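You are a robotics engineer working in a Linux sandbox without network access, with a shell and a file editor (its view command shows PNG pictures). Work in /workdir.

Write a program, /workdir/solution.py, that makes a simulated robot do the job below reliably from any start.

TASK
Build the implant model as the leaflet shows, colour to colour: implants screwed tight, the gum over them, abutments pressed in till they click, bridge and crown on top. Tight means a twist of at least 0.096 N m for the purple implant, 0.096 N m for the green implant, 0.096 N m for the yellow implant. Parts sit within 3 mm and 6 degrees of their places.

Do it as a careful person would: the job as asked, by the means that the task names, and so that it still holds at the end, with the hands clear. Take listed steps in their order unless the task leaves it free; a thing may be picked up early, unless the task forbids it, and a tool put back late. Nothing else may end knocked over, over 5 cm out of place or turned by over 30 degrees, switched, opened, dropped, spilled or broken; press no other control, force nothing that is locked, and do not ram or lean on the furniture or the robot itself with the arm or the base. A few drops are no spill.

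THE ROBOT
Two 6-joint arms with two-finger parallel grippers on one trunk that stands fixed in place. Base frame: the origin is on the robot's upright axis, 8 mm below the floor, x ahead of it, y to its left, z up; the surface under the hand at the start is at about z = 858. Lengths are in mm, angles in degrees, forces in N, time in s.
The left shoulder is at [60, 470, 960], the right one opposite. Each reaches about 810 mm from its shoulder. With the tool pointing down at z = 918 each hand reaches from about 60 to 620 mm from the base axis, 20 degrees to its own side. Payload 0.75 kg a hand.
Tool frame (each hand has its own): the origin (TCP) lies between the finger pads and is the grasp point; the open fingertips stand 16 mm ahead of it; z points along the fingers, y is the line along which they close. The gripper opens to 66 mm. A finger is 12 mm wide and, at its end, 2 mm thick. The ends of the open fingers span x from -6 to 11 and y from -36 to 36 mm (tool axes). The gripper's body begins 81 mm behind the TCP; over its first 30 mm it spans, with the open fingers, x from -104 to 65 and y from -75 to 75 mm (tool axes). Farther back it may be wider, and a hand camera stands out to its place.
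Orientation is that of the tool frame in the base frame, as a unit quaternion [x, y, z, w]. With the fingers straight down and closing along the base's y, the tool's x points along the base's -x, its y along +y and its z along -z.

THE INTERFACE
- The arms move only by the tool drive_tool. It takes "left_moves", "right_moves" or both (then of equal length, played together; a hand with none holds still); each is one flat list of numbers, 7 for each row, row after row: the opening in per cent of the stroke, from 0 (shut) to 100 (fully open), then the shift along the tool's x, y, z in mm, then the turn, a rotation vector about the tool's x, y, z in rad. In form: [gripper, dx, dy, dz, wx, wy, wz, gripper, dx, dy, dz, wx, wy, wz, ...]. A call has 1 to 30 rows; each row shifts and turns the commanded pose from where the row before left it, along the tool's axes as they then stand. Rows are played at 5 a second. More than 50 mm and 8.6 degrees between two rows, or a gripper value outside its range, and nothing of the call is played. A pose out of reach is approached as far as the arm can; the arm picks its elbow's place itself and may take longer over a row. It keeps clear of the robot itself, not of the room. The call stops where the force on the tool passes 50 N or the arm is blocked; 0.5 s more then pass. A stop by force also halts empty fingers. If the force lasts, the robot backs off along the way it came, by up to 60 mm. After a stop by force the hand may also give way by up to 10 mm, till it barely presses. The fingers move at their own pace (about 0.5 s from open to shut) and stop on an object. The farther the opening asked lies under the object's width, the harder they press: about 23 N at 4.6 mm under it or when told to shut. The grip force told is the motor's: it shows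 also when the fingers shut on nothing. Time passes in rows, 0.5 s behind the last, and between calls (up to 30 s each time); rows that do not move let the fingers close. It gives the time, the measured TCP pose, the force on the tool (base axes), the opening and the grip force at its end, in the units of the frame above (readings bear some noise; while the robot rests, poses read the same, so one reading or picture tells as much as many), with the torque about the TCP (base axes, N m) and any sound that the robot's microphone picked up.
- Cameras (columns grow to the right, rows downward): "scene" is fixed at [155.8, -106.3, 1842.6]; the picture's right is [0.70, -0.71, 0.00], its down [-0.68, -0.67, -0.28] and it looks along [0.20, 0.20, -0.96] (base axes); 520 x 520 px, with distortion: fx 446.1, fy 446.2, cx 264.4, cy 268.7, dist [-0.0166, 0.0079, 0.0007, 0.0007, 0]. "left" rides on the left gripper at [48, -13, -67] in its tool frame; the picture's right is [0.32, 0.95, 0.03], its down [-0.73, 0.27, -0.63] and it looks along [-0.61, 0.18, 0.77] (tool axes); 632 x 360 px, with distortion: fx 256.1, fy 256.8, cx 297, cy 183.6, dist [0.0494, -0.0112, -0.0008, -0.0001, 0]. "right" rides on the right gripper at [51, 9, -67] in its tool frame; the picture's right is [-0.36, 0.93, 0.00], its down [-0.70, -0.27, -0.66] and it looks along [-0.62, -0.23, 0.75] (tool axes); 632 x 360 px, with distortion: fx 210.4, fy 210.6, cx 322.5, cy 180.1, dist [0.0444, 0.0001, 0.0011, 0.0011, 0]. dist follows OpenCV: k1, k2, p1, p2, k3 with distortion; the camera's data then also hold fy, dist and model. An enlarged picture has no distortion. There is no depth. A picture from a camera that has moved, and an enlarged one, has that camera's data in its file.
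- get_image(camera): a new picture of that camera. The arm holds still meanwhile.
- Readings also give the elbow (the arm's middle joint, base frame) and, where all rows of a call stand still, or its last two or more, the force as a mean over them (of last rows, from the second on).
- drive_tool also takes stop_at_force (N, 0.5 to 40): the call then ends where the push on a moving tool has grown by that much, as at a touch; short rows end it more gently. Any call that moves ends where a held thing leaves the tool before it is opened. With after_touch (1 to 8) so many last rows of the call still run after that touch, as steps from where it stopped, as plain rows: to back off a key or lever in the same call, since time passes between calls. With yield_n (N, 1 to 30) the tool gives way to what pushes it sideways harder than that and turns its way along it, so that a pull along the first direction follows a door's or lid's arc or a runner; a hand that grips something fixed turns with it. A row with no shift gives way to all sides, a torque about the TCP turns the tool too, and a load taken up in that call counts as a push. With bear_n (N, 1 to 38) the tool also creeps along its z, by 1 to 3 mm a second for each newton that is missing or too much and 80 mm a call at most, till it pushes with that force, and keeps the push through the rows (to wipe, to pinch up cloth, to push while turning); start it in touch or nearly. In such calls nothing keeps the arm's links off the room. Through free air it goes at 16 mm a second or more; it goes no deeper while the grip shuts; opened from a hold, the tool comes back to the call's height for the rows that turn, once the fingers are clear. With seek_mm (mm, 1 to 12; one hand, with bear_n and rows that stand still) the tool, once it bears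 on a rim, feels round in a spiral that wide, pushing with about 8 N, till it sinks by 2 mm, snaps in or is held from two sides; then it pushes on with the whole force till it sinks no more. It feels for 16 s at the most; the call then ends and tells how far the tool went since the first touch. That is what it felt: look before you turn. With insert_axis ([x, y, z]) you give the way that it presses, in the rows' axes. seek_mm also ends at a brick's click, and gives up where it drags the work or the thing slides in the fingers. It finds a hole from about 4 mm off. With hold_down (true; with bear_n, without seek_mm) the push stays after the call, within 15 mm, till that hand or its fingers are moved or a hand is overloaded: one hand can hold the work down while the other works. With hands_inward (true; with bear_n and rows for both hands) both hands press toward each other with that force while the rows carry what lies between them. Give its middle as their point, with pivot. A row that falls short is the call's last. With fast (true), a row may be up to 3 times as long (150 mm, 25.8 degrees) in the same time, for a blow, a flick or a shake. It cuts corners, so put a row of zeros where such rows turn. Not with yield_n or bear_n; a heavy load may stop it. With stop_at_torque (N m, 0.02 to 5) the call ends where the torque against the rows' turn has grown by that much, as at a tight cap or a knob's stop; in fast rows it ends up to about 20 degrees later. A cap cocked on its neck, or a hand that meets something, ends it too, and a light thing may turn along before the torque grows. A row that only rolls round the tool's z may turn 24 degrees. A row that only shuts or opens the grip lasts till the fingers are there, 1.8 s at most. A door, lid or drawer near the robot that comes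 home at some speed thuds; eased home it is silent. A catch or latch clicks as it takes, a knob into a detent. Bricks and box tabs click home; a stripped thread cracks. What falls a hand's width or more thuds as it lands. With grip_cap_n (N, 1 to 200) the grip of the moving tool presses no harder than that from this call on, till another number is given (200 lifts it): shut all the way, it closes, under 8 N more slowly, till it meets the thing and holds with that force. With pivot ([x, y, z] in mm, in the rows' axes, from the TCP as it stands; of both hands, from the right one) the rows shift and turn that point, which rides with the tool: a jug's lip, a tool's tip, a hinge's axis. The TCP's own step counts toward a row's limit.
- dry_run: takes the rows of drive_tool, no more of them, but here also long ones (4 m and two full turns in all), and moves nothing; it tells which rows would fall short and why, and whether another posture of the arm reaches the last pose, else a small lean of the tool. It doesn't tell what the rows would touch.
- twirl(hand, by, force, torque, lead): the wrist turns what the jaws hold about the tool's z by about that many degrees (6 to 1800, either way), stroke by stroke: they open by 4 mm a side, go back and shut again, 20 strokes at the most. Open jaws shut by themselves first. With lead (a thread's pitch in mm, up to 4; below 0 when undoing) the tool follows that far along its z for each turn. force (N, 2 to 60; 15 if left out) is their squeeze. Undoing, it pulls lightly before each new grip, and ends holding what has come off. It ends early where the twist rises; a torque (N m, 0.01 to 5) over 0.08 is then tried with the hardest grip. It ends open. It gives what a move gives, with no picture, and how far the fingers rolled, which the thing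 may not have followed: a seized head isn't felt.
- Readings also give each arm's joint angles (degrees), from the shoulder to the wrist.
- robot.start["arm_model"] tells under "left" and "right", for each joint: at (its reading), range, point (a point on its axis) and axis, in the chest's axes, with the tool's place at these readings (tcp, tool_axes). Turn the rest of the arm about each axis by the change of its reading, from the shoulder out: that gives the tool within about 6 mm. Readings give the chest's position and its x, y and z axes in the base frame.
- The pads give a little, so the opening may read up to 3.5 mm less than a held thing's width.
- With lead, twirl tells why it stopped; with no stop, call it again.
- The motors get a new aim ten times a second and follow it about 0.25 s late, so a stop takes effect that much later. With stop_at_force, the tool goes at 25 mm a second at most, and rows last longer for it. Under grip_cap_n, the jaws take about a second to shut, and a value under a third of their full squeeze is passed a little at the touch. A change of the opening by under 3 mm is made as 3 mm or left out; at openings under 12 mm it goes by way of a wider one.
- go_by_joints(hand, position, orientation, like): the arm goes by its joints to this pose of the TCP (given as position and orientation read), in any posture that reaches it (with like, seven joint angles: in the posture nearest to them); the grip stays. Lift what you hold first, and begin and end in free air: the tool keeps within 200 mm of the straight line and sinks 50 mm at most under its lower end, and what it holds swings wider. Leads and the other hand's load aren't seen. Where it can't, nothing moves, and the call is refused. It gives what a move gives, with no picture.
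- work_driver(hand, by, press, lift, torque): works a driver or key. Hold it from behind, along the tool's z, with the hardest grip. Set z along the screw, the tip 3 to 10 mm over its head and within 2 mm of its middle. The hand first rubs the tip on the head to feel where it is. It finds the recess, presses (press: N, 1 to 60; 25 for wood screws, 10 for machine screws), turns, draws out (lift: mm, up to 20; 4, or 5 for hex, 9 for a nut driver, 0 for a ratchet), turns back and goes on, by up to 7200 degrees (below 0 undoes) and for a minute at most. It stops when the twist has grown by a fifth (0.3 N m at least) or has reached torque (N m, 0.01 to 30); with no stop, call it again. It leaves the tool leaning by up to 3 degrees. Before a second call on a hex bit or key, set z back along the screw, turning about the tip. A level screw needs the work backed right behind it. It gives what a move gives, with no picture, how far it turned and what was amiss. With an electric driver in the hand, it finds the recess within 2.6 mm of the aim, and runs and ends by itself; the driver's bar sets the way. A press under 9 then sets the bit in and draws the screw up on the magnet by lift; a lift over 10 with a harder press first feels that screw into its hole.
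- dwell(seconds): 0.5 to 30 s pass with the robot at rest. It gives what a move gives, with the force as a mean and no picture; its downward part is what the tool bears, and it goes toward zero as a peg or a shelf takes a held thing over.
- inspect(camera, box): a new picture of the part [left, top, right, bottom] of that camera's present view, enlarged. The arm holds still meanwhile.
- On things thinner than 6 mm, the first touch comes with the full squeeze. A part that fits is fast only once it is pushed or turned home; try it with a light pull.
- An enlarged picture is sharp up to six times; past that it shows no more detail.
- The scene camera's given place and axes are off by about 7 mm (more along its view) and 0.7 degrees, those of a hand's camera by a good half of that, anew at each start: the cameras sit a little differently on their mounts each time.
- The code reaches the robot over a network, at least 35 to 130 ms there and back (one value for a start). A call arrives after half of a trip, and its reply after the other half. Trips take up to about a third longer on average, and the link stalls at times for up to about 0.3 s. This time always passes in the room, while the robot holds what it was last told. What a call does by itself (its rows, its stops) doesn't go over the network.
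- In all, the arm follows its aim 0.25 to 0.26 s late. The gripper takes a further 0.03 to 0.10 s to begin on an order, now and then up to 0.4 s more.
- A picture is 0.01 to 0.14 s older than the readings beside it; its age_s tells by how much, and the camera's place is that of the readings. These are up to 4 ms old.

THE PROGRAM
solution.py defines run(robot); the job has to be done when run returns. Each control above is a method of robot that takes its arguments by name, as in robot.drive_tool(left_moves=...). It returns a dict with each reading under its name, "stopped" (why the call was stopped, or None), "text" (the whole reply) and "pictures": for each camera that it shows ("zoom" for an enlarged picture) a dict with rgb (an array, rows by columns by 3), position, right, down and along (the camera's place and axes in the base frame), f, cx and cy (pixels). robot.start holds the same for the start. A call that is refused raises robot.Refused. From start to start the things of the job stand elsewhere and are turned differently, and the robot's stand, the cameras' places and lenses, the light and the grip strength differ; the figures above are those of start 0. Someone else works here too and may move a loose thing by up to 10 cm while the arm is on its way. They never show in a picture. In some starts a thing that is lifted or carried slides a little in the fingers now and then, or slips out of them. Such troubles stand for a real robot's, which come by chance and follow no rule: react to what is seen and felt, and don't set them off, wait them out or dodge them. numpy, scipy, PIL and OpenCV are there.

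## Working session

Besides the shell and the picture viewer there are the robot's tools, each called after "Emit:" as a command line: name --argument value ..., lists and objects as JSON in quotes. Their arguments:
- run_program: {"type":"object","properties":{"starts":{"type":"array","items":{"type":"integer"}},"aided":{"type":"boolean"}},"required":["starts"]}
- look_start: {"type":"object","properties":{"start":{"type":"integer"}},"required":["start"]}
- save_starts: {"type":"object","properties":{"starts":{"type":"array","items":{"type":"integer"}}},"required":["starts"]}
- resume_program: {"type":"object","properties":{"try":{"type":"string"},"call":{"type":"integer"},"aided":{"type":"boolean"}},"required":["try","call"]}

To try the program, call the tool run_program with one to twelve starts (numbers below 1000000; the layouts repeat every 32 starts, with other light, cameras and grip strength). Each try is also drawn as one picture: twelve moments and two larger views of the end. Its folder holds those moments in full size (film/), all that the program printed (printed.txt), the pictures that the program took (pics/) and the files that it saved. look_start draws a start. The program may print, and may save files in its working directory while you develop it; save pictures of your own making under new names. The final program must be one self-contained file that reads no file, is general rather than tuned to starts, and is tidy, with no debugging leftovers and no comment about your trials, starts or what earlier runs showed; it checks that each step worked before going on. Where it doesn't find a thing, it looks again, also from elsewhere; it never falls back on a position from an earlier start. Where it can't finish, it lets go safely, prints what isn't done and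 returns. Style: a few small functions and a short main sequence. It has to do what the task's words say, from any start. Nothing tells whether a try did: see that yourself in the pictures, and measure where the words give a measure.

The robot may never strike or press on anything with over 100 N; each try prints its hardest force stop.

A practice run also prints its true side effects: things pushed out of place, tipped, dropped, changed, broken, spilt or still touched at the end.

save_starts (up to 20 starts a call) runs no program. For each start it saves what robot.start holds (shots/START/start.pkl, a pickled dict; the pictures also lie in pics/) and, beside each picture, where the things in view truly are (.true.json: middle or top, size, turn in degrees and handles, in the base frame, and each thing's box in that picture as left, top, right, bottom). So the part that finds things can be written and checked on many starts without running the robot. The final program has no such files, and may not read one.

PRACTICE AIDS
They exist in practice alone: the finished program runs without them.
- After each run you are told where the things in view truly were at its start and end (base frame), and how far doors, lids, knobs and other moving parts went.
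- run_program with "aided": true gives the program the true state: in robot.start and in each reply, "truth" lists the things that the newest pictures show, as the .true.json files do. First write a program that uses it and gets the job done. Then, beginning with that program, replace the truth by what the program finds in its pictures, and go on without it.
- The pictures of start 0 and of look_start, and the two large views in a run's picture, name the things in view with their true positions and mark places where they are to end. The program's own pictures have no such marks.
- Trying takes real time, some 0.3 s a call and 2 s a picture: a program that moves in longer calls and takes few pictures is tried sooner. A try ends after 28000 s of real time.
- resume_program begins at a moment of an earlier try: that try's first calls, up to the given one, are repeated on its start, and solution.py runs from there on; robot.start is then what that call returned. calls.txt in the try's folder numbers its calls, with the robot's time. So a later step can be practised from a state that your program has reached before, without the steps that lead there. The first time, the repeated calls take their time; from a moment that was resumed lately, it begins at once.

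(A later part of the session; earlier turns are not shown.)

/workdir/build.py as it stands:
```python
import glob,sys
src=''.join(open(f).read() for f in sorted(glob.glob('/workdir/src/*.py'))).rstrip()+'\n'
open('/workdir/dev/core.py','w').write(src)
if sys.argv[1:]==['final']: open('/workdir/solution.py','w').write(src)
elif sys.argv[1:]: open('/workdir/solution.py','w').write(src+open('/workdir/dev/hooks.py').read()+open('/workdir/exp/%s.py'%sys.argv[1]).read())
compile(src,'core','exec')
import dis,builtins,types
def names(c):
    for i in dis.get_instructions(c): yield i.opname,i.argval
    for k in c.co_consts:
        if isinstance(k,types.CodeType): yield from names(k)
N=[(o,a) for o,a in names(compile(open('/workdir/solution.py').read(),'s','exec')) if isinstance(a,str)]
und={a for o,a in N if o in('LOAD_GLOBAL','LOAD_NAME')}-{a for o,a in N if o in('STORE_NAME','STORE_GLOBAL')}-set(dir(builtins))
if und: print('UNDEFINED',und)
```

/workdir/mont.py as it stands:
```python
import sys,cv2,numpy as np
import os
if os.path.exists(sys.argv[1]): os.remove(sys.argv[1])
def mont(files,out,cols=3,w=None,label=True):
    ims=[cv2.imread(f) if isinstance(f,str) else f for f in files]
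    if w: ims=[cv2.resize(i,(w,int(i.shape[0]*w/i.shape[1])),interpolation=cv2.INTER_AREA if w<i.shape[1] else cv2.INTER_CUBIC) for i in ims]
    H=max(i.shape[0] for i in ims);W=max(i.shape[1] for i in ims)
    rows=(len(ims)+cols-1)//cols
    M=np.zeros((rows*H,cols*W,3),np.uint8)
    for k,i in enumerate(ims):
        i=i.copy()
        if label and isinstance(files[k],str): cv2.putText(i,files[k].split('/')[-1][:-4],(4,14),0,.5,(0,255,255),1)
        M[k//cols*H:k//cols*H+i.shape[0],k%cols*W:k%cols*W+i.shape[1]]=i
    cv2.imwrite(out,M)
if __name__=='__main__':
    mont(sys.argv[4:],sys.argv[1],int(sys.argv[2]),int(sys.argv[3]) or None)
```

View /workdir/runs/057_start23/film.png

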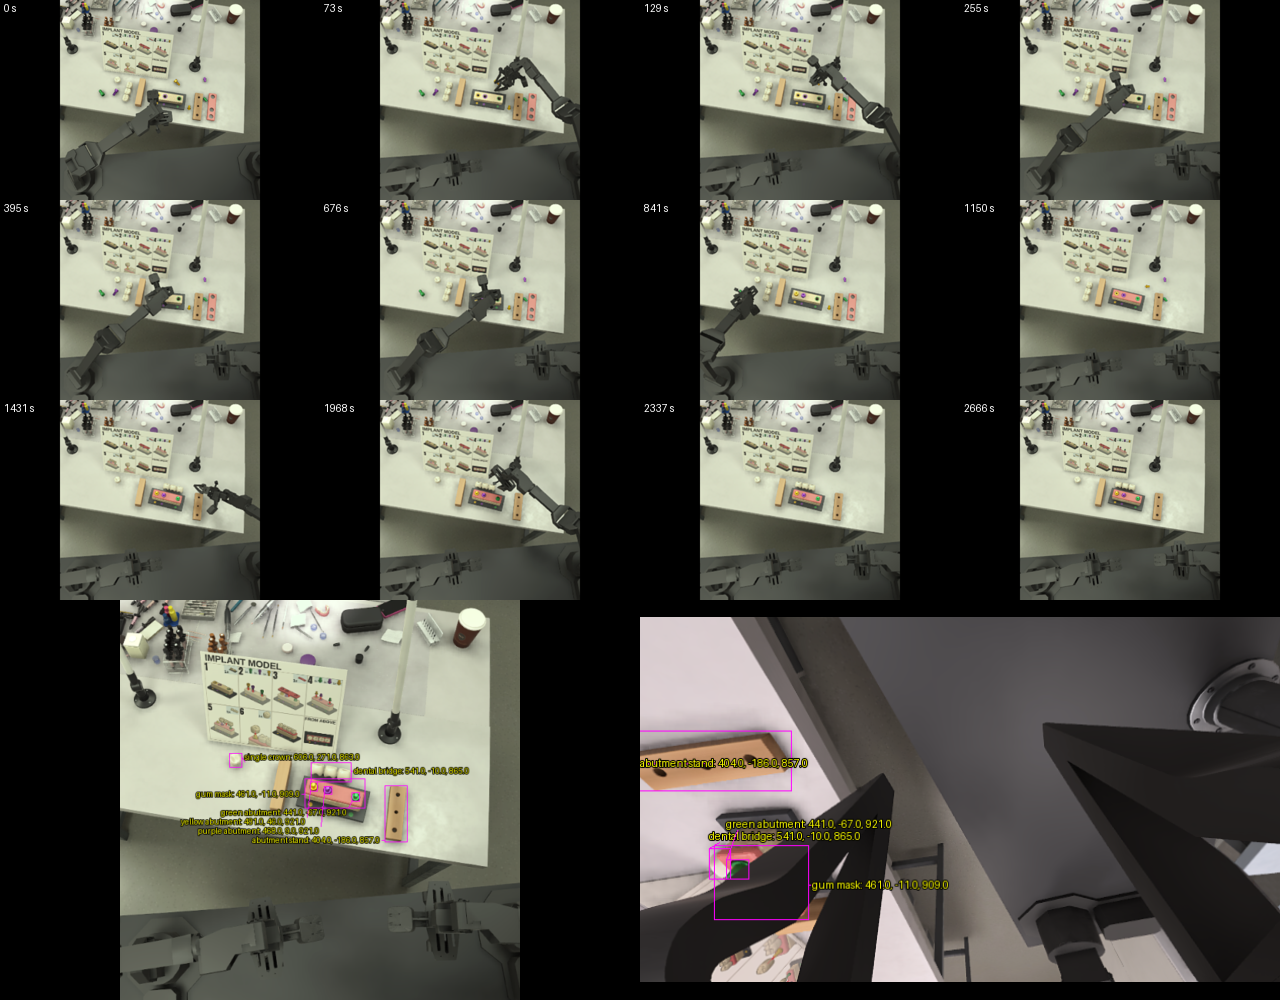

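```bash
cd /workdir && awk '$2>1290 && $2<1460' runs/057_start23/calls.txt | awk '{printf "%s:%s:%s ", $1,$2,substr($4,1,4)}'; echo; ls runs/057_start23/pics | grep png | sed -n '1,3p;$p'; cat runs/057_start23/pics/$(ls runs/057_start23/pics | grep json | tail -1) | head -c 600; echo; cat src/70_plan.py
```

```text
872:1290.6:driv 873:1291.8:driv 874:1293.5:driv 875:1294.7:driv 876:1295.8:driv 877:1297.0:driv 878:1298.2:driv 879:1299.3:driv 880:1301.1:driv 881:1302.2:driv 882:1304.0:driv 883:1308.3:driv 884:1309.1:go_b 885:1309.2:insp 886:1309.2:insp 887:1309.3:insp 888:1320.9:driv 889:1321.0:insp 890:1324.0:driv 891:1325.4:driv 892:1326.5:driv 893:1328.5:driv 894:1329.7:driv 895:1330.8:driv 896:1332.0:driv 897:1333.9:driv 898:1334.0:insp 899:1341.0:driv 900:1341.8:driv 901:1341.8:insp 902:1346.4:driv 903:1346.4:insp 904:1350.3:driv 905:1351.5:driv 906:1352.7:driv 907:1353.8:driv 908:1355.0:driv 909:1356.1:driv 910:1358.3:driv 911:1359.4:driv 912:1360.6:driv 913:1362.3:driv 914:1363.5:driv 915:1365.3:driv 916:1365.3:insp 917:1368.3:driv 918:1368.4:insp 919:1371.7:driv 920:1371.7:insp 921:1375.9:driv 922:1376.0:insp 923:1380.8:driv 924:1381.6:go_b 925:1385.3:driv 926:1386.5:driv 927:1387.7:driv 928:1388.8:driv 929:1390.0:driv 930:1392.1:driv 931:1393.3:driv 932:1395.0:driv 933:1397.6:driv 934:1401.4:driv 935:1402.1:go_b 936:1405.7:driv 937:1405.8:insp 938:1408.1:driv 939:1408.2:insp 940:1411.7:driv 941:1411.7:insp 942:1415.8:driv 943:1415.9:insp 944:1420.7:driv 945:1421.5:go_b 946:1421.5:insp 947:1421.6:insp 948:1421.7:insp 949:1421.8:insp 950:1430.7:driv 951:1430.8:insp 952:1430.8:insp 953:1437.5:driv 954:1439.8:driv 955:1439.8:insp 956:1439.9:insp 957:1443.7:driv 958:1443.8:insp 959:1443.8:insp 960:1450.0:driv 961:1450.1:insp 962:1450.1:insp 963:1456.7:driv 964:1457.9:driv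 965:1457.9:insp 966:1458.0:insp 
000_left.png
000_right.png
000_scene.png
985_zoom.png
{"position": [342.4, 48.8, 1045.2], "right": [-0.3323, 0.5498, -0.7664], "down": [0.5299, 0.781, 0.3305], "along": [0.7803, -0.2964, -0.5509], "f": 443.3, "cx": 311.2, "cy": 272.7, "age_s": 0.018}
# ---------------------------------------------------------------- choosing grasps

HOVER = 24.0
Grasp = collections.namedtuple("Grasp", "tool width merit")
Reach = collections.namedtuple("Reach", "score arm tool opening width place")
SNUG, ROOMY, CRAMPED = [(4, 0)], [(7, 0)], [(7, 0), (3.5, 0), (6, 3), (6, -3)]


def grasp(point, facing, lean, roll, depth):
    """The tool's pose on a part: the pads close on a point, `depth` mm ahead of the TCP."""
    return pose(turn(Z, facing) @ turn(X, roll) @ turn(Y, 180 + lean), point) @ pose(position=(-3.3, 0, -depth))


def round_grasps(part):
    """Across the part, best with its lower end towards the camera, or end to end.

    Each seat: height, radius, the leans from the axis, depths and merit."""
    shank = 7 + COLOURS.index(part.colour)
    seats, blind = {"implant": ([(37, 12, 0, 180, (6, 9), 0), (40, 12, 0, 60, (10.5,), -3),
                                 (19, shank, 75, 180, (8, 11), -3), (9, shank, 60, 180, (10,), -5)], 1),
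                    "abutment": ([(22.5, 7, 0, 90, (9.5, 11), 0), (10.5, 11, 0, 180, (8, 11), -3)], 3)}[part.kind]
    for height, radius, least, most, depths, merit in seats:
        for lean, depth in itertools.product(np.arange(-172.5, 181, 7.5), depths):
            if least <= abs(lean) <= most:
                yield Grasp(grasp(height * part.scale * Z, 0, lean, 0, depth), 2 * radius * part.scale,
                            merit - .6 * (depth - depths[0]) - blind * (35 < lean < 95))
    for facing, depth in itertools.product((0, 180), (9, 12)):
        tool = pose(turn(X, 90), part.shape.middle) @ grasp(0 * Z, facing, 0, 0, depth)
        yield Grasp(tool, 2 * part.shape.half[2], -8)


def flat_grasps(part):
    """Across the part; a bridge also from top to bottom. Each seat: place along the part, facing and merit."""
    seats, height, width, depth = {"gum": ([(15, 0, 0), (40, 0, -2), (-42, 0, -2)], 8, 48, 10),
                                   "bridge": ([(0, 0, 0), (42, 0, -4), (-42, 0, -4)], 16, 38, 6),
                                   "crown": ([(0, 0, 0), (0, 90, -3)], 16, 37.5, 6)}[part.kind]
    leans = range(-50, 51, 10) if part.kind == "gum" else range(-170, 181, 10)
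    for (x, facing, merit), flip, lean in itertools.product(seats, (0, 180), leans):
        point, merit = np.array([x, 0, height]) * part.scale, merit - (min(abs(lean), 60) / 40) ** 2
        for roll in (0, -12, 12):
            yield Grasp(grasp(point, facing + flip, lean, roll, depth), width * part.scale, merit - abs(roll) / 2)
        if part.kind == "bridge":
            yield Grasp(grasp(point, flip, lean, 90, 14), 33 * part.scale, merit)


def stand_grasps(stand):
    half = stand.shape.half
    for face, x, flip, lean in itertools.product(range(4), (0, -40, 40), (0, 180), (0, -20, 20, -40, 40)):
        width, height = half[[2, 1] if face % 2 else [1, 2]]
        tool = pose(turn(X, 90 * face), stand.shape.middle) @ grasp([x, 0, height - 7], flip, lean, 0, 8)
        yield Grasp(tool, 2 * width, -abs(x) / 20)


@functools.lru_cache(None)
def grasps(thing):
    kind = round_grasps if thing.round else stand_grasps if thing.kind == "stand" else flat_grasps
    return Grasp(*map(np.array, zip(*kind(thing))))


def twins(part, place):
    """The poses in which the part looks just the same."""
    if part.round:
        place = pose(turn(Z, heading(place[:, 2])) @ turn(Y, angle(place[:3, 2], Z)), place[:3, 3])
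    return place @ pose(turn(Z, np.arange(0, 360, 15 if part.round else 180 if part.colour == "ivory" else 360)))


def raised(tools, height):
    """Tool poses drawn up in the plane of the fingers."""
    up = Z - tools[..., :3, 1] * tools[..., 2:3, 1]
    return pose(tools[..., :3, :3], tools[..., :3, 3] + height * up / norm(up, axis=-1, keepdims=True))


def straddles(part, place, tools, opening):
    """Whether the open fingers pass by the part itself on their way down to these poses."""
    tips = hand_balls(opening)[hand_balls(opening)[:, 2] > -15]
    tools = np.array([raised(tools, height) for height in (0, 5, 10, 16)])
    points = tips[:, :3] @ tools[..., :3, :3].swapaxes(-1, -2) + tools[..., None, :3, 3]
    gaps = part.shape.room(place, points.reshape(-1, 3), np.resize(tips[:, 3], points.size // 3))
    return gaps.reshape(points.shape[:3]).min(axis=(0, 2)) > 1.5


def rate(bench, arm, part, place, tools, opening):
    """Scores tool poses at a part by their room, reach and lean; those that can't be had get minus infinity."""
    postures = np.array([arm.solve(raised(tools, height)) for height in (0, 9, HOVER)])
    margins, scores = joint_margin(postures).min(0), np.full(len(tools), -np.inf)
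    some = np.flatnonzero(margins > 0)
    some = some[straddles(part, place, tools[some], opening)]
    if len(some):
        room = bench.room(arm, postures[:, some].reshape(-1, 6), opening, [part])
        gaps, floor = np.reshape(room, (2, 3, -1)).min(1)
        floor += np.clip(bench.table - part.lowest(place), 0, 4)
        lean = np.degrees(np.arccos(-tools[some, 2, 2].clip(-1)))
        score = 4 * np.log(gaps.clip(1, 8) / 8) + 5 * (gaps - 1).clip(None, 0) + floor.clip(None, 0)
        score += (margins[some].clip(0, 10) - 10) / 4
        score -= (lean / 50) ** 2 + 6 * abs(tools[some, 2, 1])
        score += 2 * (apart(tools[some], part.favourite) < 14)
        score -= 4 * sum(apart(tools[some], missed) < 20 for missed in part.missed)
        scores[some] = np.where((gaps > -3) & (floor > -1.5), score, -np.inf)
    return scores


def reaches(bench, arm, part, place, spreads, only=None, roll=.6):
    """For each grasp of the part at that place, the best way for the arm to have it, if there is one.

    spreads: the gaps that the open fingers may leave on each side, with a sideways shift."""
    holds, found = grasps(part), {}
    which = np.arange(len(holds.tool)) if only is None else np.array(list(only), int)
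    tools = (twins(part, place)[:, None] @ holds.tool[which]).reshape(-1, 4, 4)
    which = np.resize(which, len(tools))
    keep = (tools[:, 2, 2] < -.05) & (abs(tools[:, 2, 1]) < roll)
    for (side, shift), width in itertools.product(spreads, set(holds.width[which[keep]])):
        some, opening = keep & (holds.width[which] == width), min(width + 2 * side, WIDEST)
        poses = tools[some] @ pose(position=shift * Y)
        scores = rate(bench, arm, part, place, poses, opening) - abs(shift) / 2 - abs(side - spreads[0][0]) / 2
        for k, tool, score in zip(which[some], poses, scores + holds.merit[which[some]]):
            if score > (found[k].score if k in found else -np.inf):
                found[k] = Reach(score, arm, tool, opening, width, place)
    return found


def carry_to(bench, arm, place, spreads):
    """The way to have the held part at a place without changing the grasp, if there is one."""
    like = apart(twins(arm.held, arm.held.place)[:, None] @ grasps(arm.held).tool, arm.tool).min(0).argmin()
    return reaches(bench, arm, arm.held, place, spreads, [like], .9 if toppled(arm.held) else .3).get(like)


def best_pair(takes, puts):
    """The best (score, take, put) that share a grasp."""
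    pairs = [(takes[k].score + puts[k].score, takes[k], puts[k]) for k in takes.keys() & puts.keys()]
    return max(pairs, key=lambda pair: pair[0], default=(-np.inf, None, None))


def clearance(thing, place, solids):
    points = np.linspace(thing.shape.corners[::5], np.roll(thing.shape.corners[::5], 7, axis=0), 9).reshape(-1, 3)
    return min(shape.room(at, apply(place, points), np.zeros(len(points))).min() for shape, at in solids)


def neighbours(part, things, distance):
    """Those of the things that are within a distance of the part, the nearest first."""
    gaps = {thing: clearance(part, part.place, [(thing.shape, thing.place)]) for thing in things}
    return [thing for thing in sorted(gaps, key=gaps.get) if gaps[thing] < distance]


def lies_on(thing, base):
    offset = (apply(inv(base.place), thing.middle()) - base.shape.middle) / base.shape.half
    return max(abs(offset[:2])) < 1 and offset[2] > .2


def toppled(part):
    """By how many degrees a bridge has rolled over, if it is too far to be set upright in one go."""
    roll = abs(heading(part.place[2, 2:0:-1]))
    return roll if part.kind == "bridge" and roll > 50 else 0


def rests(part):
    """How to lay a part down: as it mostly lies, or else a step nearer to that, from which it may topple on."""
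    if part.kind == "crown" and part.place[2, 2] < .7:
        return [np.eye(3), turn(X, 90), turn(Y, 90)]
    roll = max(step for step in (0, 36, 92, 125) if step <= .85 * toppled(part))
    return [turn(X, roll) @ part.attitudes[0]] * 3


def free_places(bench, part, tight=False):
    """Poses on the table, clear of everything, in random order; tight ones lie where both arms reach."""
    random, solids = np.random.default_rng(part.moves), bench.solids(part, *bench.arms)
    spots = bench.jaw.place[:3, 3] + random.uniform([-100, -330, 15], [170, 400, 15], (4000 if tight else 900, 3))
    inside, distance, reach = (6, 9, 690) if tight else (25, 14, np.inf)
    sizes = np.full(len(spots), part.shape.half[1] + distance - 2)
    gaps = np.min([shape.room(place, spots, sizes) for shape, place in solids], axis=0)
    farthest = np.max([norm(spots - arm.shoulder, axis=1) for arm in bench.arms], axis=0)
    spots = spots[(gaps > distance + 1) & (bench.top.room(spots, 0 * sizes) < -inside) & (farthest < reach)]
    spots = spots[np.argsort(norm(spots - bench.jaw.place[:3, 3], axis=1) * random.uniform(.2, 1, len(spots)))]
    places = (part.resting(turn(Z, random.uniform(0, 360)) @ rest, spot, bench.table + toppled(part) / 30)
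              for spot, rest in itertools.product(spots, rests(part)))
    yield from itertools.islice((place for place in places if clearance(part, place, solids) > distance), 400)
    if not tight and not part.round and part.place[2, 2] > .9:
        yield from free_places(bench, part, True)


def insertions(bench, arm, part, goal):
    """The ways to have a part at its goal; a nearly straight arm counts less, as it can't be placed finely."""
    return {k: put._replace(score=put.score - max(43 - arm.solve(put.tool)[2], 0) ** 2 / 12)
            for k, put in reaches(bench, arm, part, goal, SNUG, roll=.1).items()}


def plan_move(bench, part, goal, direct=True):
    """A take and a put: straight to the goal, or else to a place on the table from which the goal can be reached.

    As a last resort, to a place where its top faces the robot, near the other arm if that one is needed."""
    takes = {arm: reaches(bench, arm, part, part.place, CRAMPED) for arm in bench.arms}
    puts = {arm: insertions(bench, arm, part, goal) for arm in bench.arms}
    best = max((best_pair(takes[arm], puts[arm] if direct else {}) for arm in bench.arms), key=lambda pair: pair[0])
    roll = .9 if toppled(part) else .24
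    for count, place in enumerate(free_places(bench, part)):
        if best[0] > -8 - count / 20 or not any(takes.values()):
            break
        there = {arm: reaches(bench, arm, part, place, ROOMY, {*takes[arm], *puts[arm]}, roll) for arm in bench.arms}
        onward = max(best_pair(there[arm], puts[arm])[0] for arm in bench.arms)
        for arm in bench.arms:
            score, take, put = best_pair(takes[arm], there[arm])
            resort = -50 - 8 * place[0, 2] - abs(place[1, 3]) / (80 if puts[arm] else 20)
            best = max(best, (score / 2 + max(onward, resort) - 3, take, put), key=lambda pair: pair[0])
    return best[1:]


def plan_aside(bench, thing, part):
    """A take and a put that move a thing a little away from a part; a stand stays near where it first was."""
    solids, home, places = bench.solids(thing, part, *bench.arms), bench.homes[thing], []
    now = clearance(part, part.place, [(thing.shape, thing.place)])
    for way, far, spin in itertools.product(range(0, 360, 30), (15, 25, 35), (0, -12, 12)):
        place = moved(thing.place, np.r_[turn(Z, way)[:, 0] * far, 0, 0, spin])
        middle, turned = apply(place, thing.shape.middle), 90 - abs(90 - angle(place[:3, 0], home[:3, 0]))
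        strays = thing.kind == "stand" and (norm(middle - apply(home, thing.shape.middle)) > 37 or turned > 15)
        gain = clearance(part, part.place, [(thing.shape, place)]) - now
        if gain > 7 and not strays and bench.top.room(middle[None], np.zeros(1)) < -5:
            places.append((gain + 3 * min(clearance(thing, place, solids), 5) - far / 10 - abs(spin) / 6, place))
    takes = {arm: reaches(bench, arm, thing, thing.place, CRAMPED) for arm in bench.arms}
    pairs = [(worth, best_pair(takes[arm], reaches(bench, arm, thing, place, SNUG, takes[arm])))
             for worth, place in sorted(places, key=lambda p: -p[0])[:15] for arm in bench.arms]
    return max(pairs, key=lambda p: p[0] + p[1][0] / 2, default=(0, [None] * 3))[1][1:]
```

```bash
cd /workdir && cat src/80_handle.py; cat exp/all.py; cat dev/off.py
```

```text
def fingertip_paths(bench, points, distance, *touched):
    """Arms and postures, the most upright first, that lead the shut fingertips through these points.

    They keep that distance from all but the touched things."""
    for lean, arm, facing in itertools.product(range(0, 61, 10), bench.arms, (0, 90, -90, 45, -45)):
        tools = pose(turn(Z, heading(points[0] - arm.shoulder)) @ turn(Y, 180 - lean) @ turn(Z, facing), points)
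        postures = arm.solve(tools @ pose(position=(3 * np.sign(tools[0, 2, 0].round(1)) - 4, 0, -16)))
        if joint_margin(postures).min() > 3:
            if np.min(bench.room(arm, postures, 0, [*touched, *bench.arms])) > distance:
                yield arm, postures


def push_path(bench, start, way, far, *touched):
    """An arm and its postures that set the fingertips down behind a point and push on that far, if there are any."""
    for arm, postures in fingertip_paths(bench, start + np.outer(np.linspace(-16, far, 9), way), 1, *touched):
        if bench.room(arm, np.linspace(postures[0], arm.dipped(postures[0], -HOVER), 4), 0)[0].min() > 2:
            return arm, postures
    return None


def shoves(bench, part):
    """Paths that push a part along or across its length, each with how well the part could then be grasped."""
    solids, along = bench.solids(part, *bench.arms), heading(part.place[:, 2 if part.round else 0])
    least = min(clearance(part, part.place, solids), 3) - 3
    for side, aslant, far in itertools.product(range(0, 360, 90), (0, -10, 10, -20, 20), (35, 70)):
        way = turn(Z, along + side + aslant)[:, 0]
        places = [shifted(part.place, way * far * share) for share in (.3, .6, 1)]
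        on_table = bench.top.room((part.middle() + way * far)[None], np.zeros(1)) < -25
        if not on_table or min(clearance(part, place, solids) for place in places) < least:
            continue
        rear = np.r_[part.middle()[:2], bench.table + 8] + way * np.min((part.corners() - part.middle()) @ way)
        if path := push_path(bench, rear, way, far, part):
            takes = [take for arm in bench.arms for take in reaches(bench, arm, part, places[-1], ROOMY).values()]
            yield max((take.score for take in takes), default=-50) - far / 20 - abs(aslant) / 10, path


# ---------------------------------------------------------------- handling


def refit(thing, start, view, slack, axes=np.eye(3)):
    """Fits a thing from where it is thought to be, or else from where its colours are."""
    found = thing.fit(start, view, slack, 4, axes)
    if found[1] > .8:
        return found
    start = thing.fit(overlay(thing.shape, start, view, 15)[0], view, slack, 8, axes)[0]
    other = thing.fit(start, view, slack, 4, axes)
    return other if other[1] > found[1] + .1 else found


def visible(bench, arm, joints, thing):
    """How many points of a thing's outline the hand's camera would see from a posture."""
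    tool = arm.tool_at(joints)
    hand = [(hand_shape(round(arm.width)), tool)] + ([(arm.held.shape, tool @ arm.grasp)] if arm.held else [])
    view = View(arm.camera.whole, tool @ arm.camera.mount, 1).behind(hand + bench.solids(thing, arm, arm.held))
    return len(outline(thing.shape, thing.place, view)[0])


def glimpse(bench, arm, thing):
    """Measures a thing anew with the hand's camera; tells whether it was about where it was thought to be."""
    view = arm.camera.look(thing.corners(), 10).behind(bench.solids(thing))
    level = not thing.round and abs(thing.place[2, :3]).max() > .998
    found = refit(thing, thing.place, view, [5, 5, 3, .5, .5, 5] if level else [5, 5, 3, 10, 10, 10])
    if found[1] < (.7 if thing.round else .55) and thing.odd:
        anew = recognise(bench, thing, view, thing.middle(), heading(thing.place[:, 0]))
        found = max(found, anew, key=lambda f: f[1])
    if found[1] > .55:
        bench.found(thing, found[0])
    return found[1] > .55


def visit(bench, arm, thing, near):
    """Measures a thing from a posture with a good view, close to a given one; tells whether it was seen."""
    tool = arm.tool_at(near)
    beside = np.array([arm.solve(shifted(tool, side * tool[:3, 1])) for side in range(-75, 76, 25)])
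    postures = [near, *free(bench, arm, beside, 10), *viewpoints(bench, arm, thing.middle(), (150, 240))[:40]]
    postures.sort(key=lambda joints: norm((joints - near) * SWEEP) - min(visible(bench, arm, joints, thing), 140))
    return any(travel(bench, arm, joints) and glimpse(bench, arm, thing) for joints in postures[:15:5])


def examine(bench, teeth):
    """Finds from several views at once how teeth lie, as their outline is much the same from any one side."""
    def match(rotation):
        place = pose(rotation, teeth.middle()) @ pose(position=-teeth.shape.middle)
        for view in 2 * views:
            place = teeth.fit(place, view, [3, 3, 3, 6, 6, 6], 4)[0]
        return place, sum(teeth.fit(place, view, [2, 2, 2, .3, .3, .3], 3)[1] for view in views)

    arm = bench.nearest_arm(teeth.middle())
    arm.opening, views = WIDEST, []
    for joints in unlike(viewpoints(bench, arm, teeth.middle(), (150, 260)), arm.joints, 6):
        if travel(bench, arm, joints) and glimpse(bench, arm, teeth):
            views.append(arm.camera.look(teeth.corners(), 15).behind(bench.solids(teeth)))
    if views[1:]:
        rotations = [teeth.place[:3, :3], *teeth.attitudes, *teeth.odd]
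        teeth.place = max(map(match, rotations), key=lambda found: found[1])[0]
    park(bench, arm)


def hover(bench, arm, posture):
    """Measures the jaw's place anew and takes the arm to a posture that depends on it."""
    return visit(bench, arm, bench.jaw, posture()) and travel(bench, arm, posture())


def check_hold(bench, arm):
    """Tells whether the part is seen in the hand, and measures how it sits, as it may have slid or swung."""
    part = arm.held
    if not part or part.kind == "stand":
        return bool(part)
    view, axes = arm.camera.look(part.corners(), 12).behind(bench.solids(part)), arm.tool[:3, :3]
    best = part.fit(part.place, view, [2, .5, 2, 1.5, 6, 1.5], 4, axes)
    for swung, slid in itertools.product((0, 25, -25, 50, -50, 75, -75), (0 * Z, 7 * Z, 7 * X, -7 * X)):
        if best[1] > .72:
            break
        place = arm.tool @ pose(turn(Y, swung), PADS + slid) @ pose(position=-PADS) @ arm.grasp
        for reach in (8, 4):
            place, score = part.fit(place, view, [3, .7, 3, 2, 10, 2], reach, axes)
        best = (place, score) if score > best[1] + .08 else best
    if best[1] > .4:
        part.place, arm.grasp = best[0], inv(arm.tool) @ best[0]
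    return best[1] > .4


def descend(arm, tool, height, tolerance):
    """Lines the hand up over a pose, then sinks on to it; tells whether nothing was in the way."""
    above = raised(tool, height)
    if abs(tool[2, 1]) < .1:
        above = arm.tool_at(arm.dipped(arm.solve(tool), -height))
    arm.settle(above, [tolerance, tolerance, 4, 2, 2, 2])
    arm.follow([arm.joints + arm.solve(tool) - arm.solve(above)], .15)
    if arm.tool[2, 3] - tool[2, 3] < 10:
        arm.settle(tool, [1.5, 1.5, 1.2, 3, 3, 3], tries=5)
    return arm.tool[2, 3] - tool[2, 3] < 4 and not arm.bears()


def take_up(bench, part, take):
    arm, arm.opening = take.arm, take.opening
    park(bench, bench.other(arm))
    if travel(bench, arm, arm.solve(raised(take.tool, HOVER))) and descend(arm, take.tool, HOVER, 1.0):
        arm.grip(0)
        if abs(arm.width - take.width + 1.5) < 4.5:
            arm.held, arm.grasp, arm.source = part, inv(arm.tool) @ part.place, take
            arm.grasp[1, 3] -= apply(arm.grasp, part.shape.middle)[1]
            arm.rise(10 if part.kind == "stand" else 40)
            return check_hold(bench, arm) or bool(arm.held)
    part.missed.append(take.tool)
    let_go(arm, min(arm.width + 6, take.opening))
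    return False


def let_go(arm, opening, height=40):
    arm.held = None
    arm.grip(opening)
    if abs(arm.tool[2, 1]) > .3:
        arm.follow([arm.solve(raised(arm.tool, height))], .2)
    arm.dip(-height, .3)


def fetch(bench, part, plan):
    """Takes a part in hand, planning anew after each close look; returns where it is to be put."""
    take, put = plan()
    for leeway in (16, 24, 32, np.inf, np.inf):
        arm = take.arm if take else bench.nearest_arm(part.middle())
        park(bench, bench.other(arm))
        if take:
            arm.opening, part.favourite = take.opening, take.tool
            if not travel(bench, arm, arm.solve(raised(take.tool, HOVER + 14))):
                part.missed.append(take.tool)
        if not (take and glimpse(bench, arm, part) or visit(bench, arm, part, arm.joints) or sweep(bench, part)):
            break
        for other in neighbours(part, [bench.jaw, *bench.loose(part)], 20):
            if visible(bench, arm, arm.joints, other) > 40:
                glimpse(bench, arm, other)
        take, put = plan()
        if take is None:
            break
        if take.arm is arm and apart(take.tool, part.favourite) < leeway:
            return put if take_up(bench, part, take) else None
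    return None


def tool_for(part, grasp, place, like):
    """The tool pose, nearest to a given one, that brings a part in that grasp to a place."""
    held = like @ grasp
    if part.round:
        return pose(swing(held[:3, 2], place[:3, 2]) @ held[:3, :3], place[:3, 3]) @ inv(grasp)
    return min(twins(part, place), key=lambda twin: apart(twin, held)) @ inv(grasp)


def set_down(bench, put):
    """Lowers the held part to a resting place and lets go."""
    arm, part = put.arm, put.arm.held
    joints = arm.solve(tool_for(part, arm.grasp, put.place, put.tool))
    arrived = attainable(bench, arm, joints, 10) and travel(bench, arm, arm.dipped(joints, -15))
    if arrived and (check_hold(bench, arm) or arm.held):
        arm.dip(part.lowest(part.place) - part.lowest(put.place) + 3)
        let_go(arm, put.opening)
        part.moves += 1


def lay_down(arm):
    """Lowers the held part on to whatever is under it and lets go."""
    before = np.inf
    while arm.tool[2, 3] < before - 3:
        before = arm.tool[2, 3]
        arm.dip(8)
    let_go(arm, arm.source.opening)


def put_away(bench):
    """Lays whatever is still in a hand on a free spot of the table, or where it came from, or right where it is."""
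    for arm in (arm for arm in bench.arms if arm.held):
        puts = (carry_to(bench, arm, place, ROOMY) for place in free_places(bench, arm.held))
        for put in [*itertools.islice(filter(None, puts), 0 if arm.held.kind == "stand" else 2), arm.source]:
            if arm.held:
                set_down(bench, put)
        if arm.held:
            lay_down(arm)


def shift_by_plan(bench, thing, plan):
    if put := fetch(bench, thing, plan):
        set_down(bench, put)
    return put is not None


def make_room(bench, part):
    """Moves the nearest thing that hems a part in a little away from it; tells whether there was one to move."""
    return any(shift_by_plan(bench, thing, lambda: plan_aside(bench, thing, part))
               for thing in neighbours(part, bench.loose(part), 16) if not lies_on(part, thing))


def push_along(bench, arm, postures):
    park(bench, bench.other(arm))
    arm.opening, above = 0, arm.dipped(postures[0], -HOVER)
    if travel(bench, arm, above):
        arm.settle(arm.tool_at(above), [1, 1, 2, 3, 3, 5], 16 * Z)
        arm.follow(postures, .15)
        arm.ease()
        arm.follow([postures[0], above], .3)


def shove(bench, part):
    """Pushes a part that can't be grasped where it lies to a better spot; tells whether there was a way to."""
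    _, path = max(shoves(bench, part), key=lambda found: found[0], default=(0, None))
    if path:
        push_along(bench, *path)
        part.missed = []
    return bool(path)



def quiet(name,good=True):
    def f(*a,o=globals()[name],**k):
        r=o(*a,**k)
        if bool(r)!=good: print('%s[%d %.0fs] %s%s ->'%(' '*DEPTH[0],SPY.n,SPY.clock,name,short(a)),r)
        return r
    globals()[name]=f
for n in ('glimpse','travel','check_hold','descend','take_up','visit','attainable'): quiet(n)
trace('roomiest','longest_stroke','sweep','press','sits','plan_aside','press_on');after('sits',lambda b,a,p:print('   sits',short(inv(b.seat(p,0))@p.place)));quiet('search')
_short=short
def short(v):
    if isinstance(v,Reach): return '<%.1f %s %s t%.0f o%.0f w%.0f>'%(v.score,v.arm.name,v.tool[:3,3].round(),180-angle(v.tool[:3,2],Z),v.opening,v.width)
    return _short(v)
_pm=plan_move
def plan_move(b,p,g,**k):
    t=time.time();r=_pm(b,p,g,**k)
    if sys._getframe(1).f_code.co_name=='clear_way' and r[0] and r[0].score>-7.5: return r
    print('  [%d] plan'%SPY.n,short(p.place),short(r),'GOAL' if r[1] and r[1].place is g else 'stage','%.1fs'%(time.time()-t));return r
trace('tighten','insert','set_down','mount',enter=True)
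after('press',lambda b,a,p,l,m:st(a,'pressed %d'%m))
after('check_hold',lambda b,a:print('   [%d] grasp'%SPY.n,short(a.grasp),a.width))
TW={};_tw=twist
after('twist',lambda a:TW.update({SPY.n:round(100*_tw(a))}))
_stroke=stroke
def stroke(b,a,p,*x):
    r=_stroke(b,a,p,*x)
    if r or max(TW.values(),default=0)>15: print('   tw',*list(TW.values())[-14:],'->',r,'level %.1f'%p.level,'z %.0f'%(apply(inv(p.place),apply(a.tool,[3.3,0,10.5]))[2]/p.scale),'w',a.width,'jaw',b.jaw.place[:2,3],'%.1f'%heading(b.jaw.place[:,0]))
    TW.clear();return r
after('refresh',lambda b,p:(compare(b,[p.name]),snapshot(b)))
after('prepare',lambda b:(print('scale',b.jaw.scale),compare(b)))
_refit=refit
def refit(t,start,v,slack,axes=np.eye(3)):
    r=_refit(t,start,v,slack,axes);who=sys._getframe(1).f_code.co_name
    if who!='glimpse' and r[1]<.7: print('   [%d] low score'%SPY.n,who,round(r[1],2))
    if t.colour=='ivory' or r[1]<.8:
        pickle.dump(dict(name=t.name,scale=t.scale,who=who,rgb=np.float16(v.rgb),camera=v.camera,f=v.f,centre=v.centre,start=start,slack=slack,axes=axes,result=r,
          blockers=[([(p.corners,p.colour,p.sign) for p in s.pieces],pl) for s,pl in v.blockers]),open('fits/%04d_%s.pkl'%(SPY.n,t.kind),'wb'))
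    return r
_ch=check_hold
def check_hold(b,a):
    p=a.held;g=a.grasp;r=_ch(b,a)
    if p and p.kind!='stand':
        sc=BEST.get('fits/%04d_%s.jpg'%(SPY.n,p.name.replace(' ','_')),0);d=gap(g@pose(position=apply(inv(g),PADS)),a.grasp@pose(position=apply(inv(g),PADS)))
        if sc<.6 or norm(d[:3])>4 or norm(d[3:])>12: print('   [%d] hold'%SPY.n,round(sc,2),d.round())
    return r
def verdict(b):
    overview(b);T=SPY.T;j=T.get('jawbone model')
    if not j: return
    s=j['size'][0]/210;R=turn(Z,j['yaw']);bad=[]
    for n,t in b.things.items():
        if t.kind not in SEATED: continue
        r=T.get(TRUE.get(n,n))
        if not r: bad.append(n+' unseen');continue
        x={"gum": 0, "bridge": 21, "crown": -63}.get(t.kind, HOLE_X.get(t.colour));z=57+dict(implant=-8,gum=7.5,abutment=20,bridge=33.5,crown=33.5)[t.kind]-28.5
        e=(np.array(r['centre'])-j['centre'])@R-s*np.array([x,0,z]);print('  V',n,e,r['tilt'],wrap(r['yaw']-j['yaw']))
        if norm(e)>2.5 or r['tilt']>3 or not t.round and abs((r['yaw']-j['yaw']+90)%180-90)>4: bad.append(n)
    print('VERDICT',bad or 'OK',unclicked(b));print('VERDICT',len(bad) or 'OK',unclicked(b),file=sys.__stdout__)
_run=run;_Bench=Bench;RESUME=None
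def run(robot):
    robot=begin(robot)
    class Bn(_Bench):
        def __new__(c,r):
            global B;globals()['Bench']=_Bench;B=restore(r,RESUME) if RESUME else _Bench(r);return B
    globals()['Bench']=Bn
    if RESUME:
        m=mount
        globals().update(prepare=lambda b:0,mount=lambda b,p:p.level is None and m(b,p))
    try: _run(robot)
    except Exception: print(traceback.format_exc())
    verdict(B);print('real',time.time()-robot.t0)
after('examine',lambda b,p:(print('  [%d] examined'%SPY.n),compare(b,[p.name])))
after('push_along',lambda b,a,q:(print('  [%d] PUSHED'%SPY.n,a.name,a.tool_at(q[0])[:3,3],a.tool_at(q[-1])[:3,3],'jaw before',short(b.jaw.place))))
"offline: restore a snapshot.  usage: from off import *; b=load('024_start7',79)"
import glob,re
src=open('/workdir/dev/core.py').read()+open('/workdir/dev/hooks.py').read()
exec(src,globals())
Thing.fit=_fit
class Fake: T={}
def load(run,n=None):
    fs=sorted(glob.glob('/workdir/runs/%s/state_*.pkl'%run),key=lambda f:int(re.findall(r'(\d+)\.pkl',f)[0]))
    f=fs[-1] if n is None else [f for f in fs if int(re.findall(r'(\d+)\.pkl',f)[0])<=n][-1] if n>0 else fs[0]
    grasps.cache_clear()
    return restore(Fake(),f)
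def topview(b,extra=(),name='/workdir/tmp/top.png',k=1.0):
    im=np.full((int(560*k),int(1200*k),3),255,np.uint8)
    P=lambda p:np.int32(np.c_[(650-p[:,1])*k,(780-p[:,0])*k])
    C=dict(yellow=(0,200,230),purple=(200,0,160),green=(0,160,0),pink=(150,150,255),wood=(80,140,190),ivory=(190,190,190),dark=(40,40,40),bone=(170,210,220),paper=(230,230,230))
    cv2.polylines(im,[cv2.convexHull(P(b.top.corners))],True,(255,200,200))
    for t in b.things.values():
        if t.place is not None:
            for p in sorted(t.shape.pieces,key=lambda p:p.middle[2]):
                h=cv2.convexHull(P(apply(t.place,p.corners)))
                if p.colour in C: cv2.fillConvexPoly(im,h,C[p.colour])
                cv2.polylines(im,[h],True,(0,0,0))
    for p in P(np.reshape(extra,(-1,3))): cv2.circle(im,tuple(map(int,p)),2,(0,0,255),-1)
    cv2.imwrite(name,im)
import json
def view_of(run,b,n,cam):
    "the view that call n (an inspect) gave"
    R='/workdir/runs/'+run
    calls=[int(l.split()[0]) for l in open(R+'/calls.txt') if 'inspect' in l]
    f=sorted(glob.glob(R+'/pics/*_zoom.png'),key=lambda f:int(f.split('/')[-1].split('_')[0]))[calls.index(n)]
    d=json.load(open(f[:-3]+'json'));d['rgb']=cv2.imread(f)[:,:,::-1]
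    c=b.scene if cam=='scene' else b.arms[cam=='right'].camera
    T=np.eye(4)
    if c.arm:
        l=[l for l in open(R+'/moves.txt') if int(l.split()[0])<n and l.split()[3]==cam[0]][-1]
        T=c.arm.tool_at(np.array(re.findall(r'\[([^\]]*)\]',l)[1].split(),float)*c.arm.signs+c.arm.offsets)
        c.arm.joints=c.arm.solve(T);c.arm.tool=T
    return View(d,T@c.mount,np.median(c.whites,axis=0))
```

```bash
cd /workdir && cat > dev/picof.py <<'EOF'
import sys,glob
R='/workdir/runs/'+sys.argv[1]
calls=[int(l.split()[0]) for l in open(R+'/calls.txt') if 'inspect' in l]
fs=sorted(glob.glob(R+'/pics/*_zoom.png'),key=lambda f:int(f.split('/')[-1].split('_')[0]))
print(*[fs[calls.index(int(n))] for n in sys.argv[2:]])
EOF
python mont.py tmp/m.png 4 330 $(python dev/picof.py 057_start23 898 901 903 916 918 920 922 937 939 941 943 949)
```

```text
(no output)
```

View /workdir/tmp/m.png

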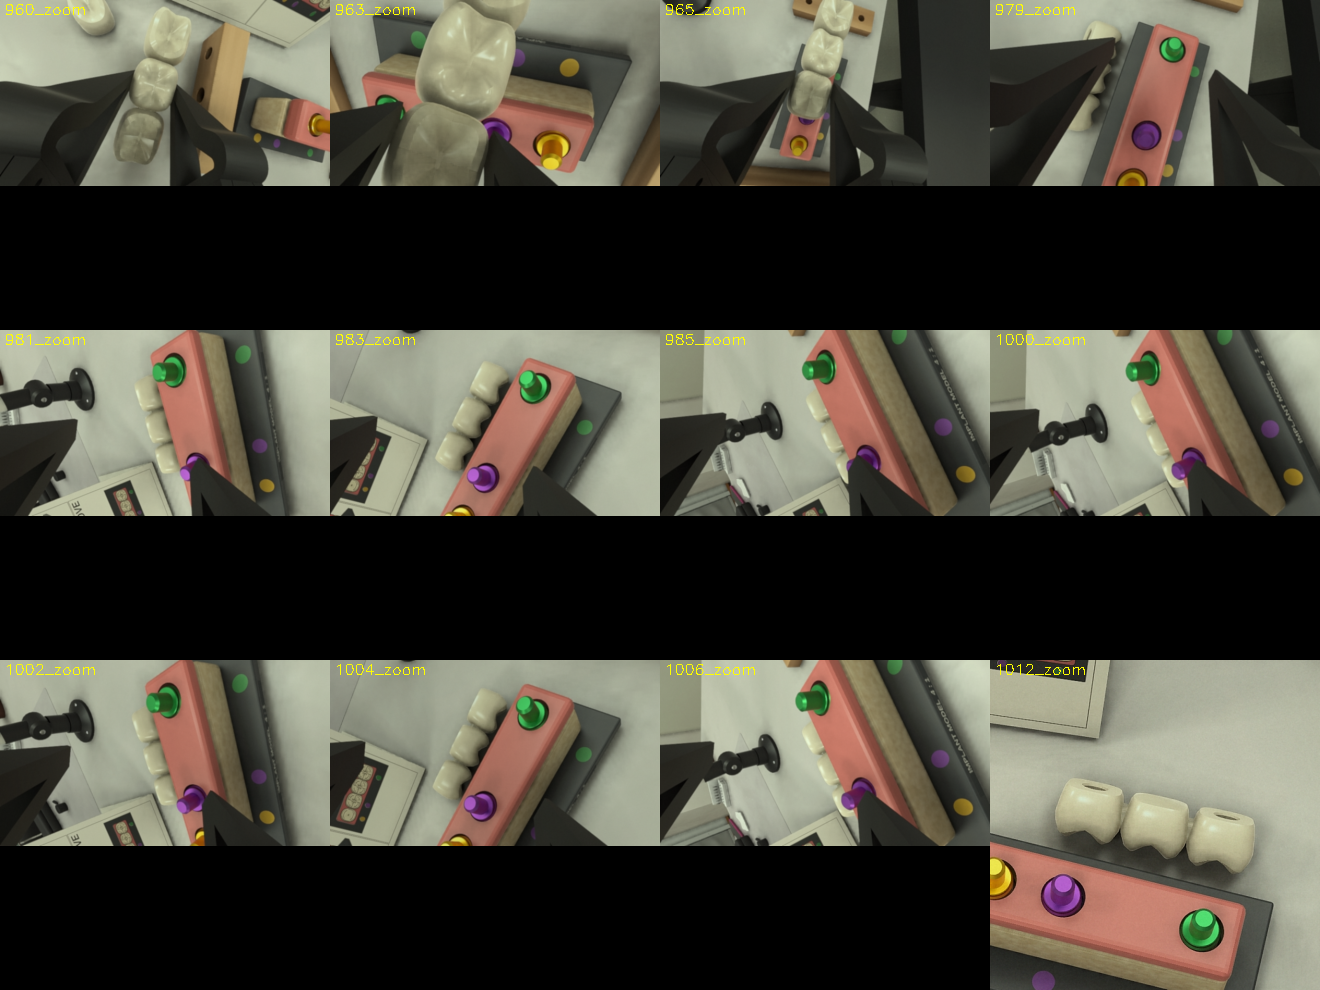

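```bash
cd /workdir && cat > solution.py <<'EOF'
import cv2
def run(robot):
    s=robot.start
    print({k:v for k,v in s.items() if k.startswith('left')})
    for cam in ('left','scene'):
        r=robot.get_image(camera=cam)
        for t in r.get('truth') or []:
            if any(k in t['name'] for k in ('bridge','jaw','abutment','gum')): print(cam,t['name'],t['centre'],t['tilt'],t['yaw'])
    r=robot.inspect(camera='scene',box=[220,190,340,310])
EOF
```

```text
(no output)
```

Emit:
resume_program --try "057_start23" --call 912 --aided true

```text
start 23: the program ran to its end; ended at 1361 s after 3 calls; force stops 0; side effects: im bridge is still touched; picture: runs/058_start23/film.png
truly, at the start (base frame, mm): gum mask middle [396.0, -267.0, 855.0], turned -14.0 degrees; single crown middle [606.0, 271.0, 863.0], turned -155.0 degrees; dental bridge middle [525.0, 213.0, 863.0], turned -18.0 degrees; purple implant middle [527.0, 287.0, 858.0], turned 131.0 degrees; green implant middle [532.0, 368.0, 858.0], turned 102.0 degrees; yellow implant middle [562.0, -85.0, 857.0], turned -75.0 degrees; green abutment middle [443.0, -237.0, 857.0], turned 167.0 degrees; yellow abutment middle [400.0, -135.0, 857.0], turned 116.0 degrees; purple abutment middle [569.0, -254.0, 857.0], turned -128.0 degrees; jawbone model middle [460.0, -19.0, 875.0], turned -104.0 degrees; implant stand middle [511.0, 138.0, 870.0], turned -176.0 degrees; abutment stand middle [404.0, -186.0, 857.0], turned -104.0 degrees
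truly, at the end (base frame, mm): gum mask middle [461.0, -11.0, 909.0], turned -109.0 degrees; single crown middle [606.0, 271.0, 863.0], turned -155.0 degrees; dental bridge middle [446.0, -64.0, 953.0], turned -109.0 degrees; purple implant middle [468.0, 9.0, 894.0], turned -111.0 degrees; green implant middle [441.0, -67.0, 894.0], turned -148.0 degrees; yellow implant middle [481.0, 46.0, 894.0], turned -49.0 degrees; green abutment middle [441.0, -67.0, 921.0], turned -137.0 degrees; yellow abutment middle [481.0, 46.0, 921.0], turned 29.0 degrees; purple abutment middle [468.0, 9.0, 921.0], turned -180.0 degrees; jawbone model middle [461.0, -10.0, 875.0], turned -109.0 degrees; abutment stand middle [404.0, -186.0, 857.0], turned -104.0 degrees; implant stand middle [511.0, 138.0, 870.0], turned -176.0 degrees; end lamp swivel middle [663.0, -208.0, 893.0], turned to 0.0 degrees (shut -70.0, open 70.0); implant model leaflet middle [726.0, 143.0, 972.0], turned -103.0 degrees; end lamp lower arm middle [698.0, -194.0, 1125.0], turned to 0.0 degrees (shut -30.0, open 30.0)
truly, parts that move: end lamp swivel turns from -70 (shut) to 70 (open) degrees: 0 at the start, 0 to 0 on the way, 0 at the end; end lamp lower arm turns from -30 (shut) to 30 (open) degrees: 0 at the start, 0 to 0 on the way, 0 at the end; teaching lamp swivel turns from -70 (shut) to 70 (open) degrees: -0 at the start, -0 to -0 on the way, -0 at the end; teaching lamp lower arm turns from -30 (shut) to 30 (open) degrees: 0 at the start, 0 to 0 on the way, 0 at the end; syringe screw plunger turns from 0 (shut) to 360 (open) degrees: 0 at the start, 0 to 0 on the way, 0 at the end; syringe screw plunger turns from 0 (shut) to 360 (open) degrees: 0 at the start, 0 to 0 on the way, 0 at the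 end; syringe screw plunger turns from 0 (shut) to 360 (open) degrees: 0 at the start, 0 to 0 on the way, 0 at the end
{'left_position': [457.5, -28.1, 950.0], 'left_orientation': [-0.553, 0.746, -0.212, -0.306], 'left_contact_force': [-13.7, 12.0, 8.4], 'left_mean force': [-8.55, 8.34, 9.32], 'left_moment': [-0.34, -0.02, 0.2], 'left_gripper_width': 34.6, 'left_grip_force': 29.7, 'left_joint angles': [39.7, 52.6, 0.0, 37.5, 41.9, 75.6, 107.1], 'left_elbow': [271.1, 295.1, 1095.1], "left joints allow a turn about the tool's z of": [280.0, -60.0]}
left gum mask [461.0, -11.0, 909.0] 0 -109.0
left dental bridge [446.0, -64.0, 953.0] 23 -109.0
left green abutment [441.0, -67.0, 921.0] 0 -137.0
left yellow abutment [481.0, 46.0, 921.0] 0 29.0
left purple abutment [468.0, 9.0, 921.0] 0 -180.0
left jawbone model [461.0, -10.0, 875.0] 0 -109.0
left abutment stand [404.0, -186.0, 857.0] 0 -104.0
scene gum mask [461.0, -11.0, 909.0] 0 -109.0
scene dental bridge [446.0, -64.0, 953.0] 23 -109.0
scene yellow abutment [481.0, 46.0, 921.0] 0 29.0
scene purple abutment [468.0, 9.0, 921.0] 0 -180.0
scene jawbone model [461.0, -10.0, 875.0] 0 -109.0
scene abutment stand [404.0, -186.0, 857.0] 0 -104.0
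```

```bash
cd /workdir && python build.py final; python mont.py tmp/m.png 2 640 $(python dev/picof.py 057_start23 898 901 903) $(ls runs/058_start23/pics/*left.png | tail -1); python - <<'EOF'
import cv2
im=cv2.imread('/workdir/tmp/m.png');print(im.shape)
import numpy as np
keep=im.max((1,2))>0
cv2.imwrite('/workdir/tmp/m.png',im[keep])
EOF
for n in 898 901 903; do f=$(python dev/picof.py 057_start23 $n); cat ${f%png}json; echo; done
```

```text
(728, 1280, 3)
{"position": [521.2, 223.8, 993.5], "right": [-0.0129, -0.9763, 0.2164], "down": [-0.9997, 0.0177, 0.0204], "along": [-0.0238, -0.216, -0.9761], "f": 210.1, "cx": 322.8, "cy": 180.6, "age_s": 0.024}
{"position": [373.2, 62.3, 1067.7], "right": [0.2236, 0.9396, -0.2592], "down": [0.7892, -0.0185, 0.6139], "along": [0.572, -0.3418, -0.7457], "f": 501.3, "cx": 287.9, "cy": 304.1, "age_s": 0.022}
{"position": [464.1, -22.6, 1074.0], "right": [-0.9842, 0.0409, 0.1719], "down": [0.0428, 0.9991, 0.007], "along": [-0.1715, 0.0142, -0.9851], "f": 210.1, "cx": 322.8, "cy": 180.6, "age_s": 0.05}
```

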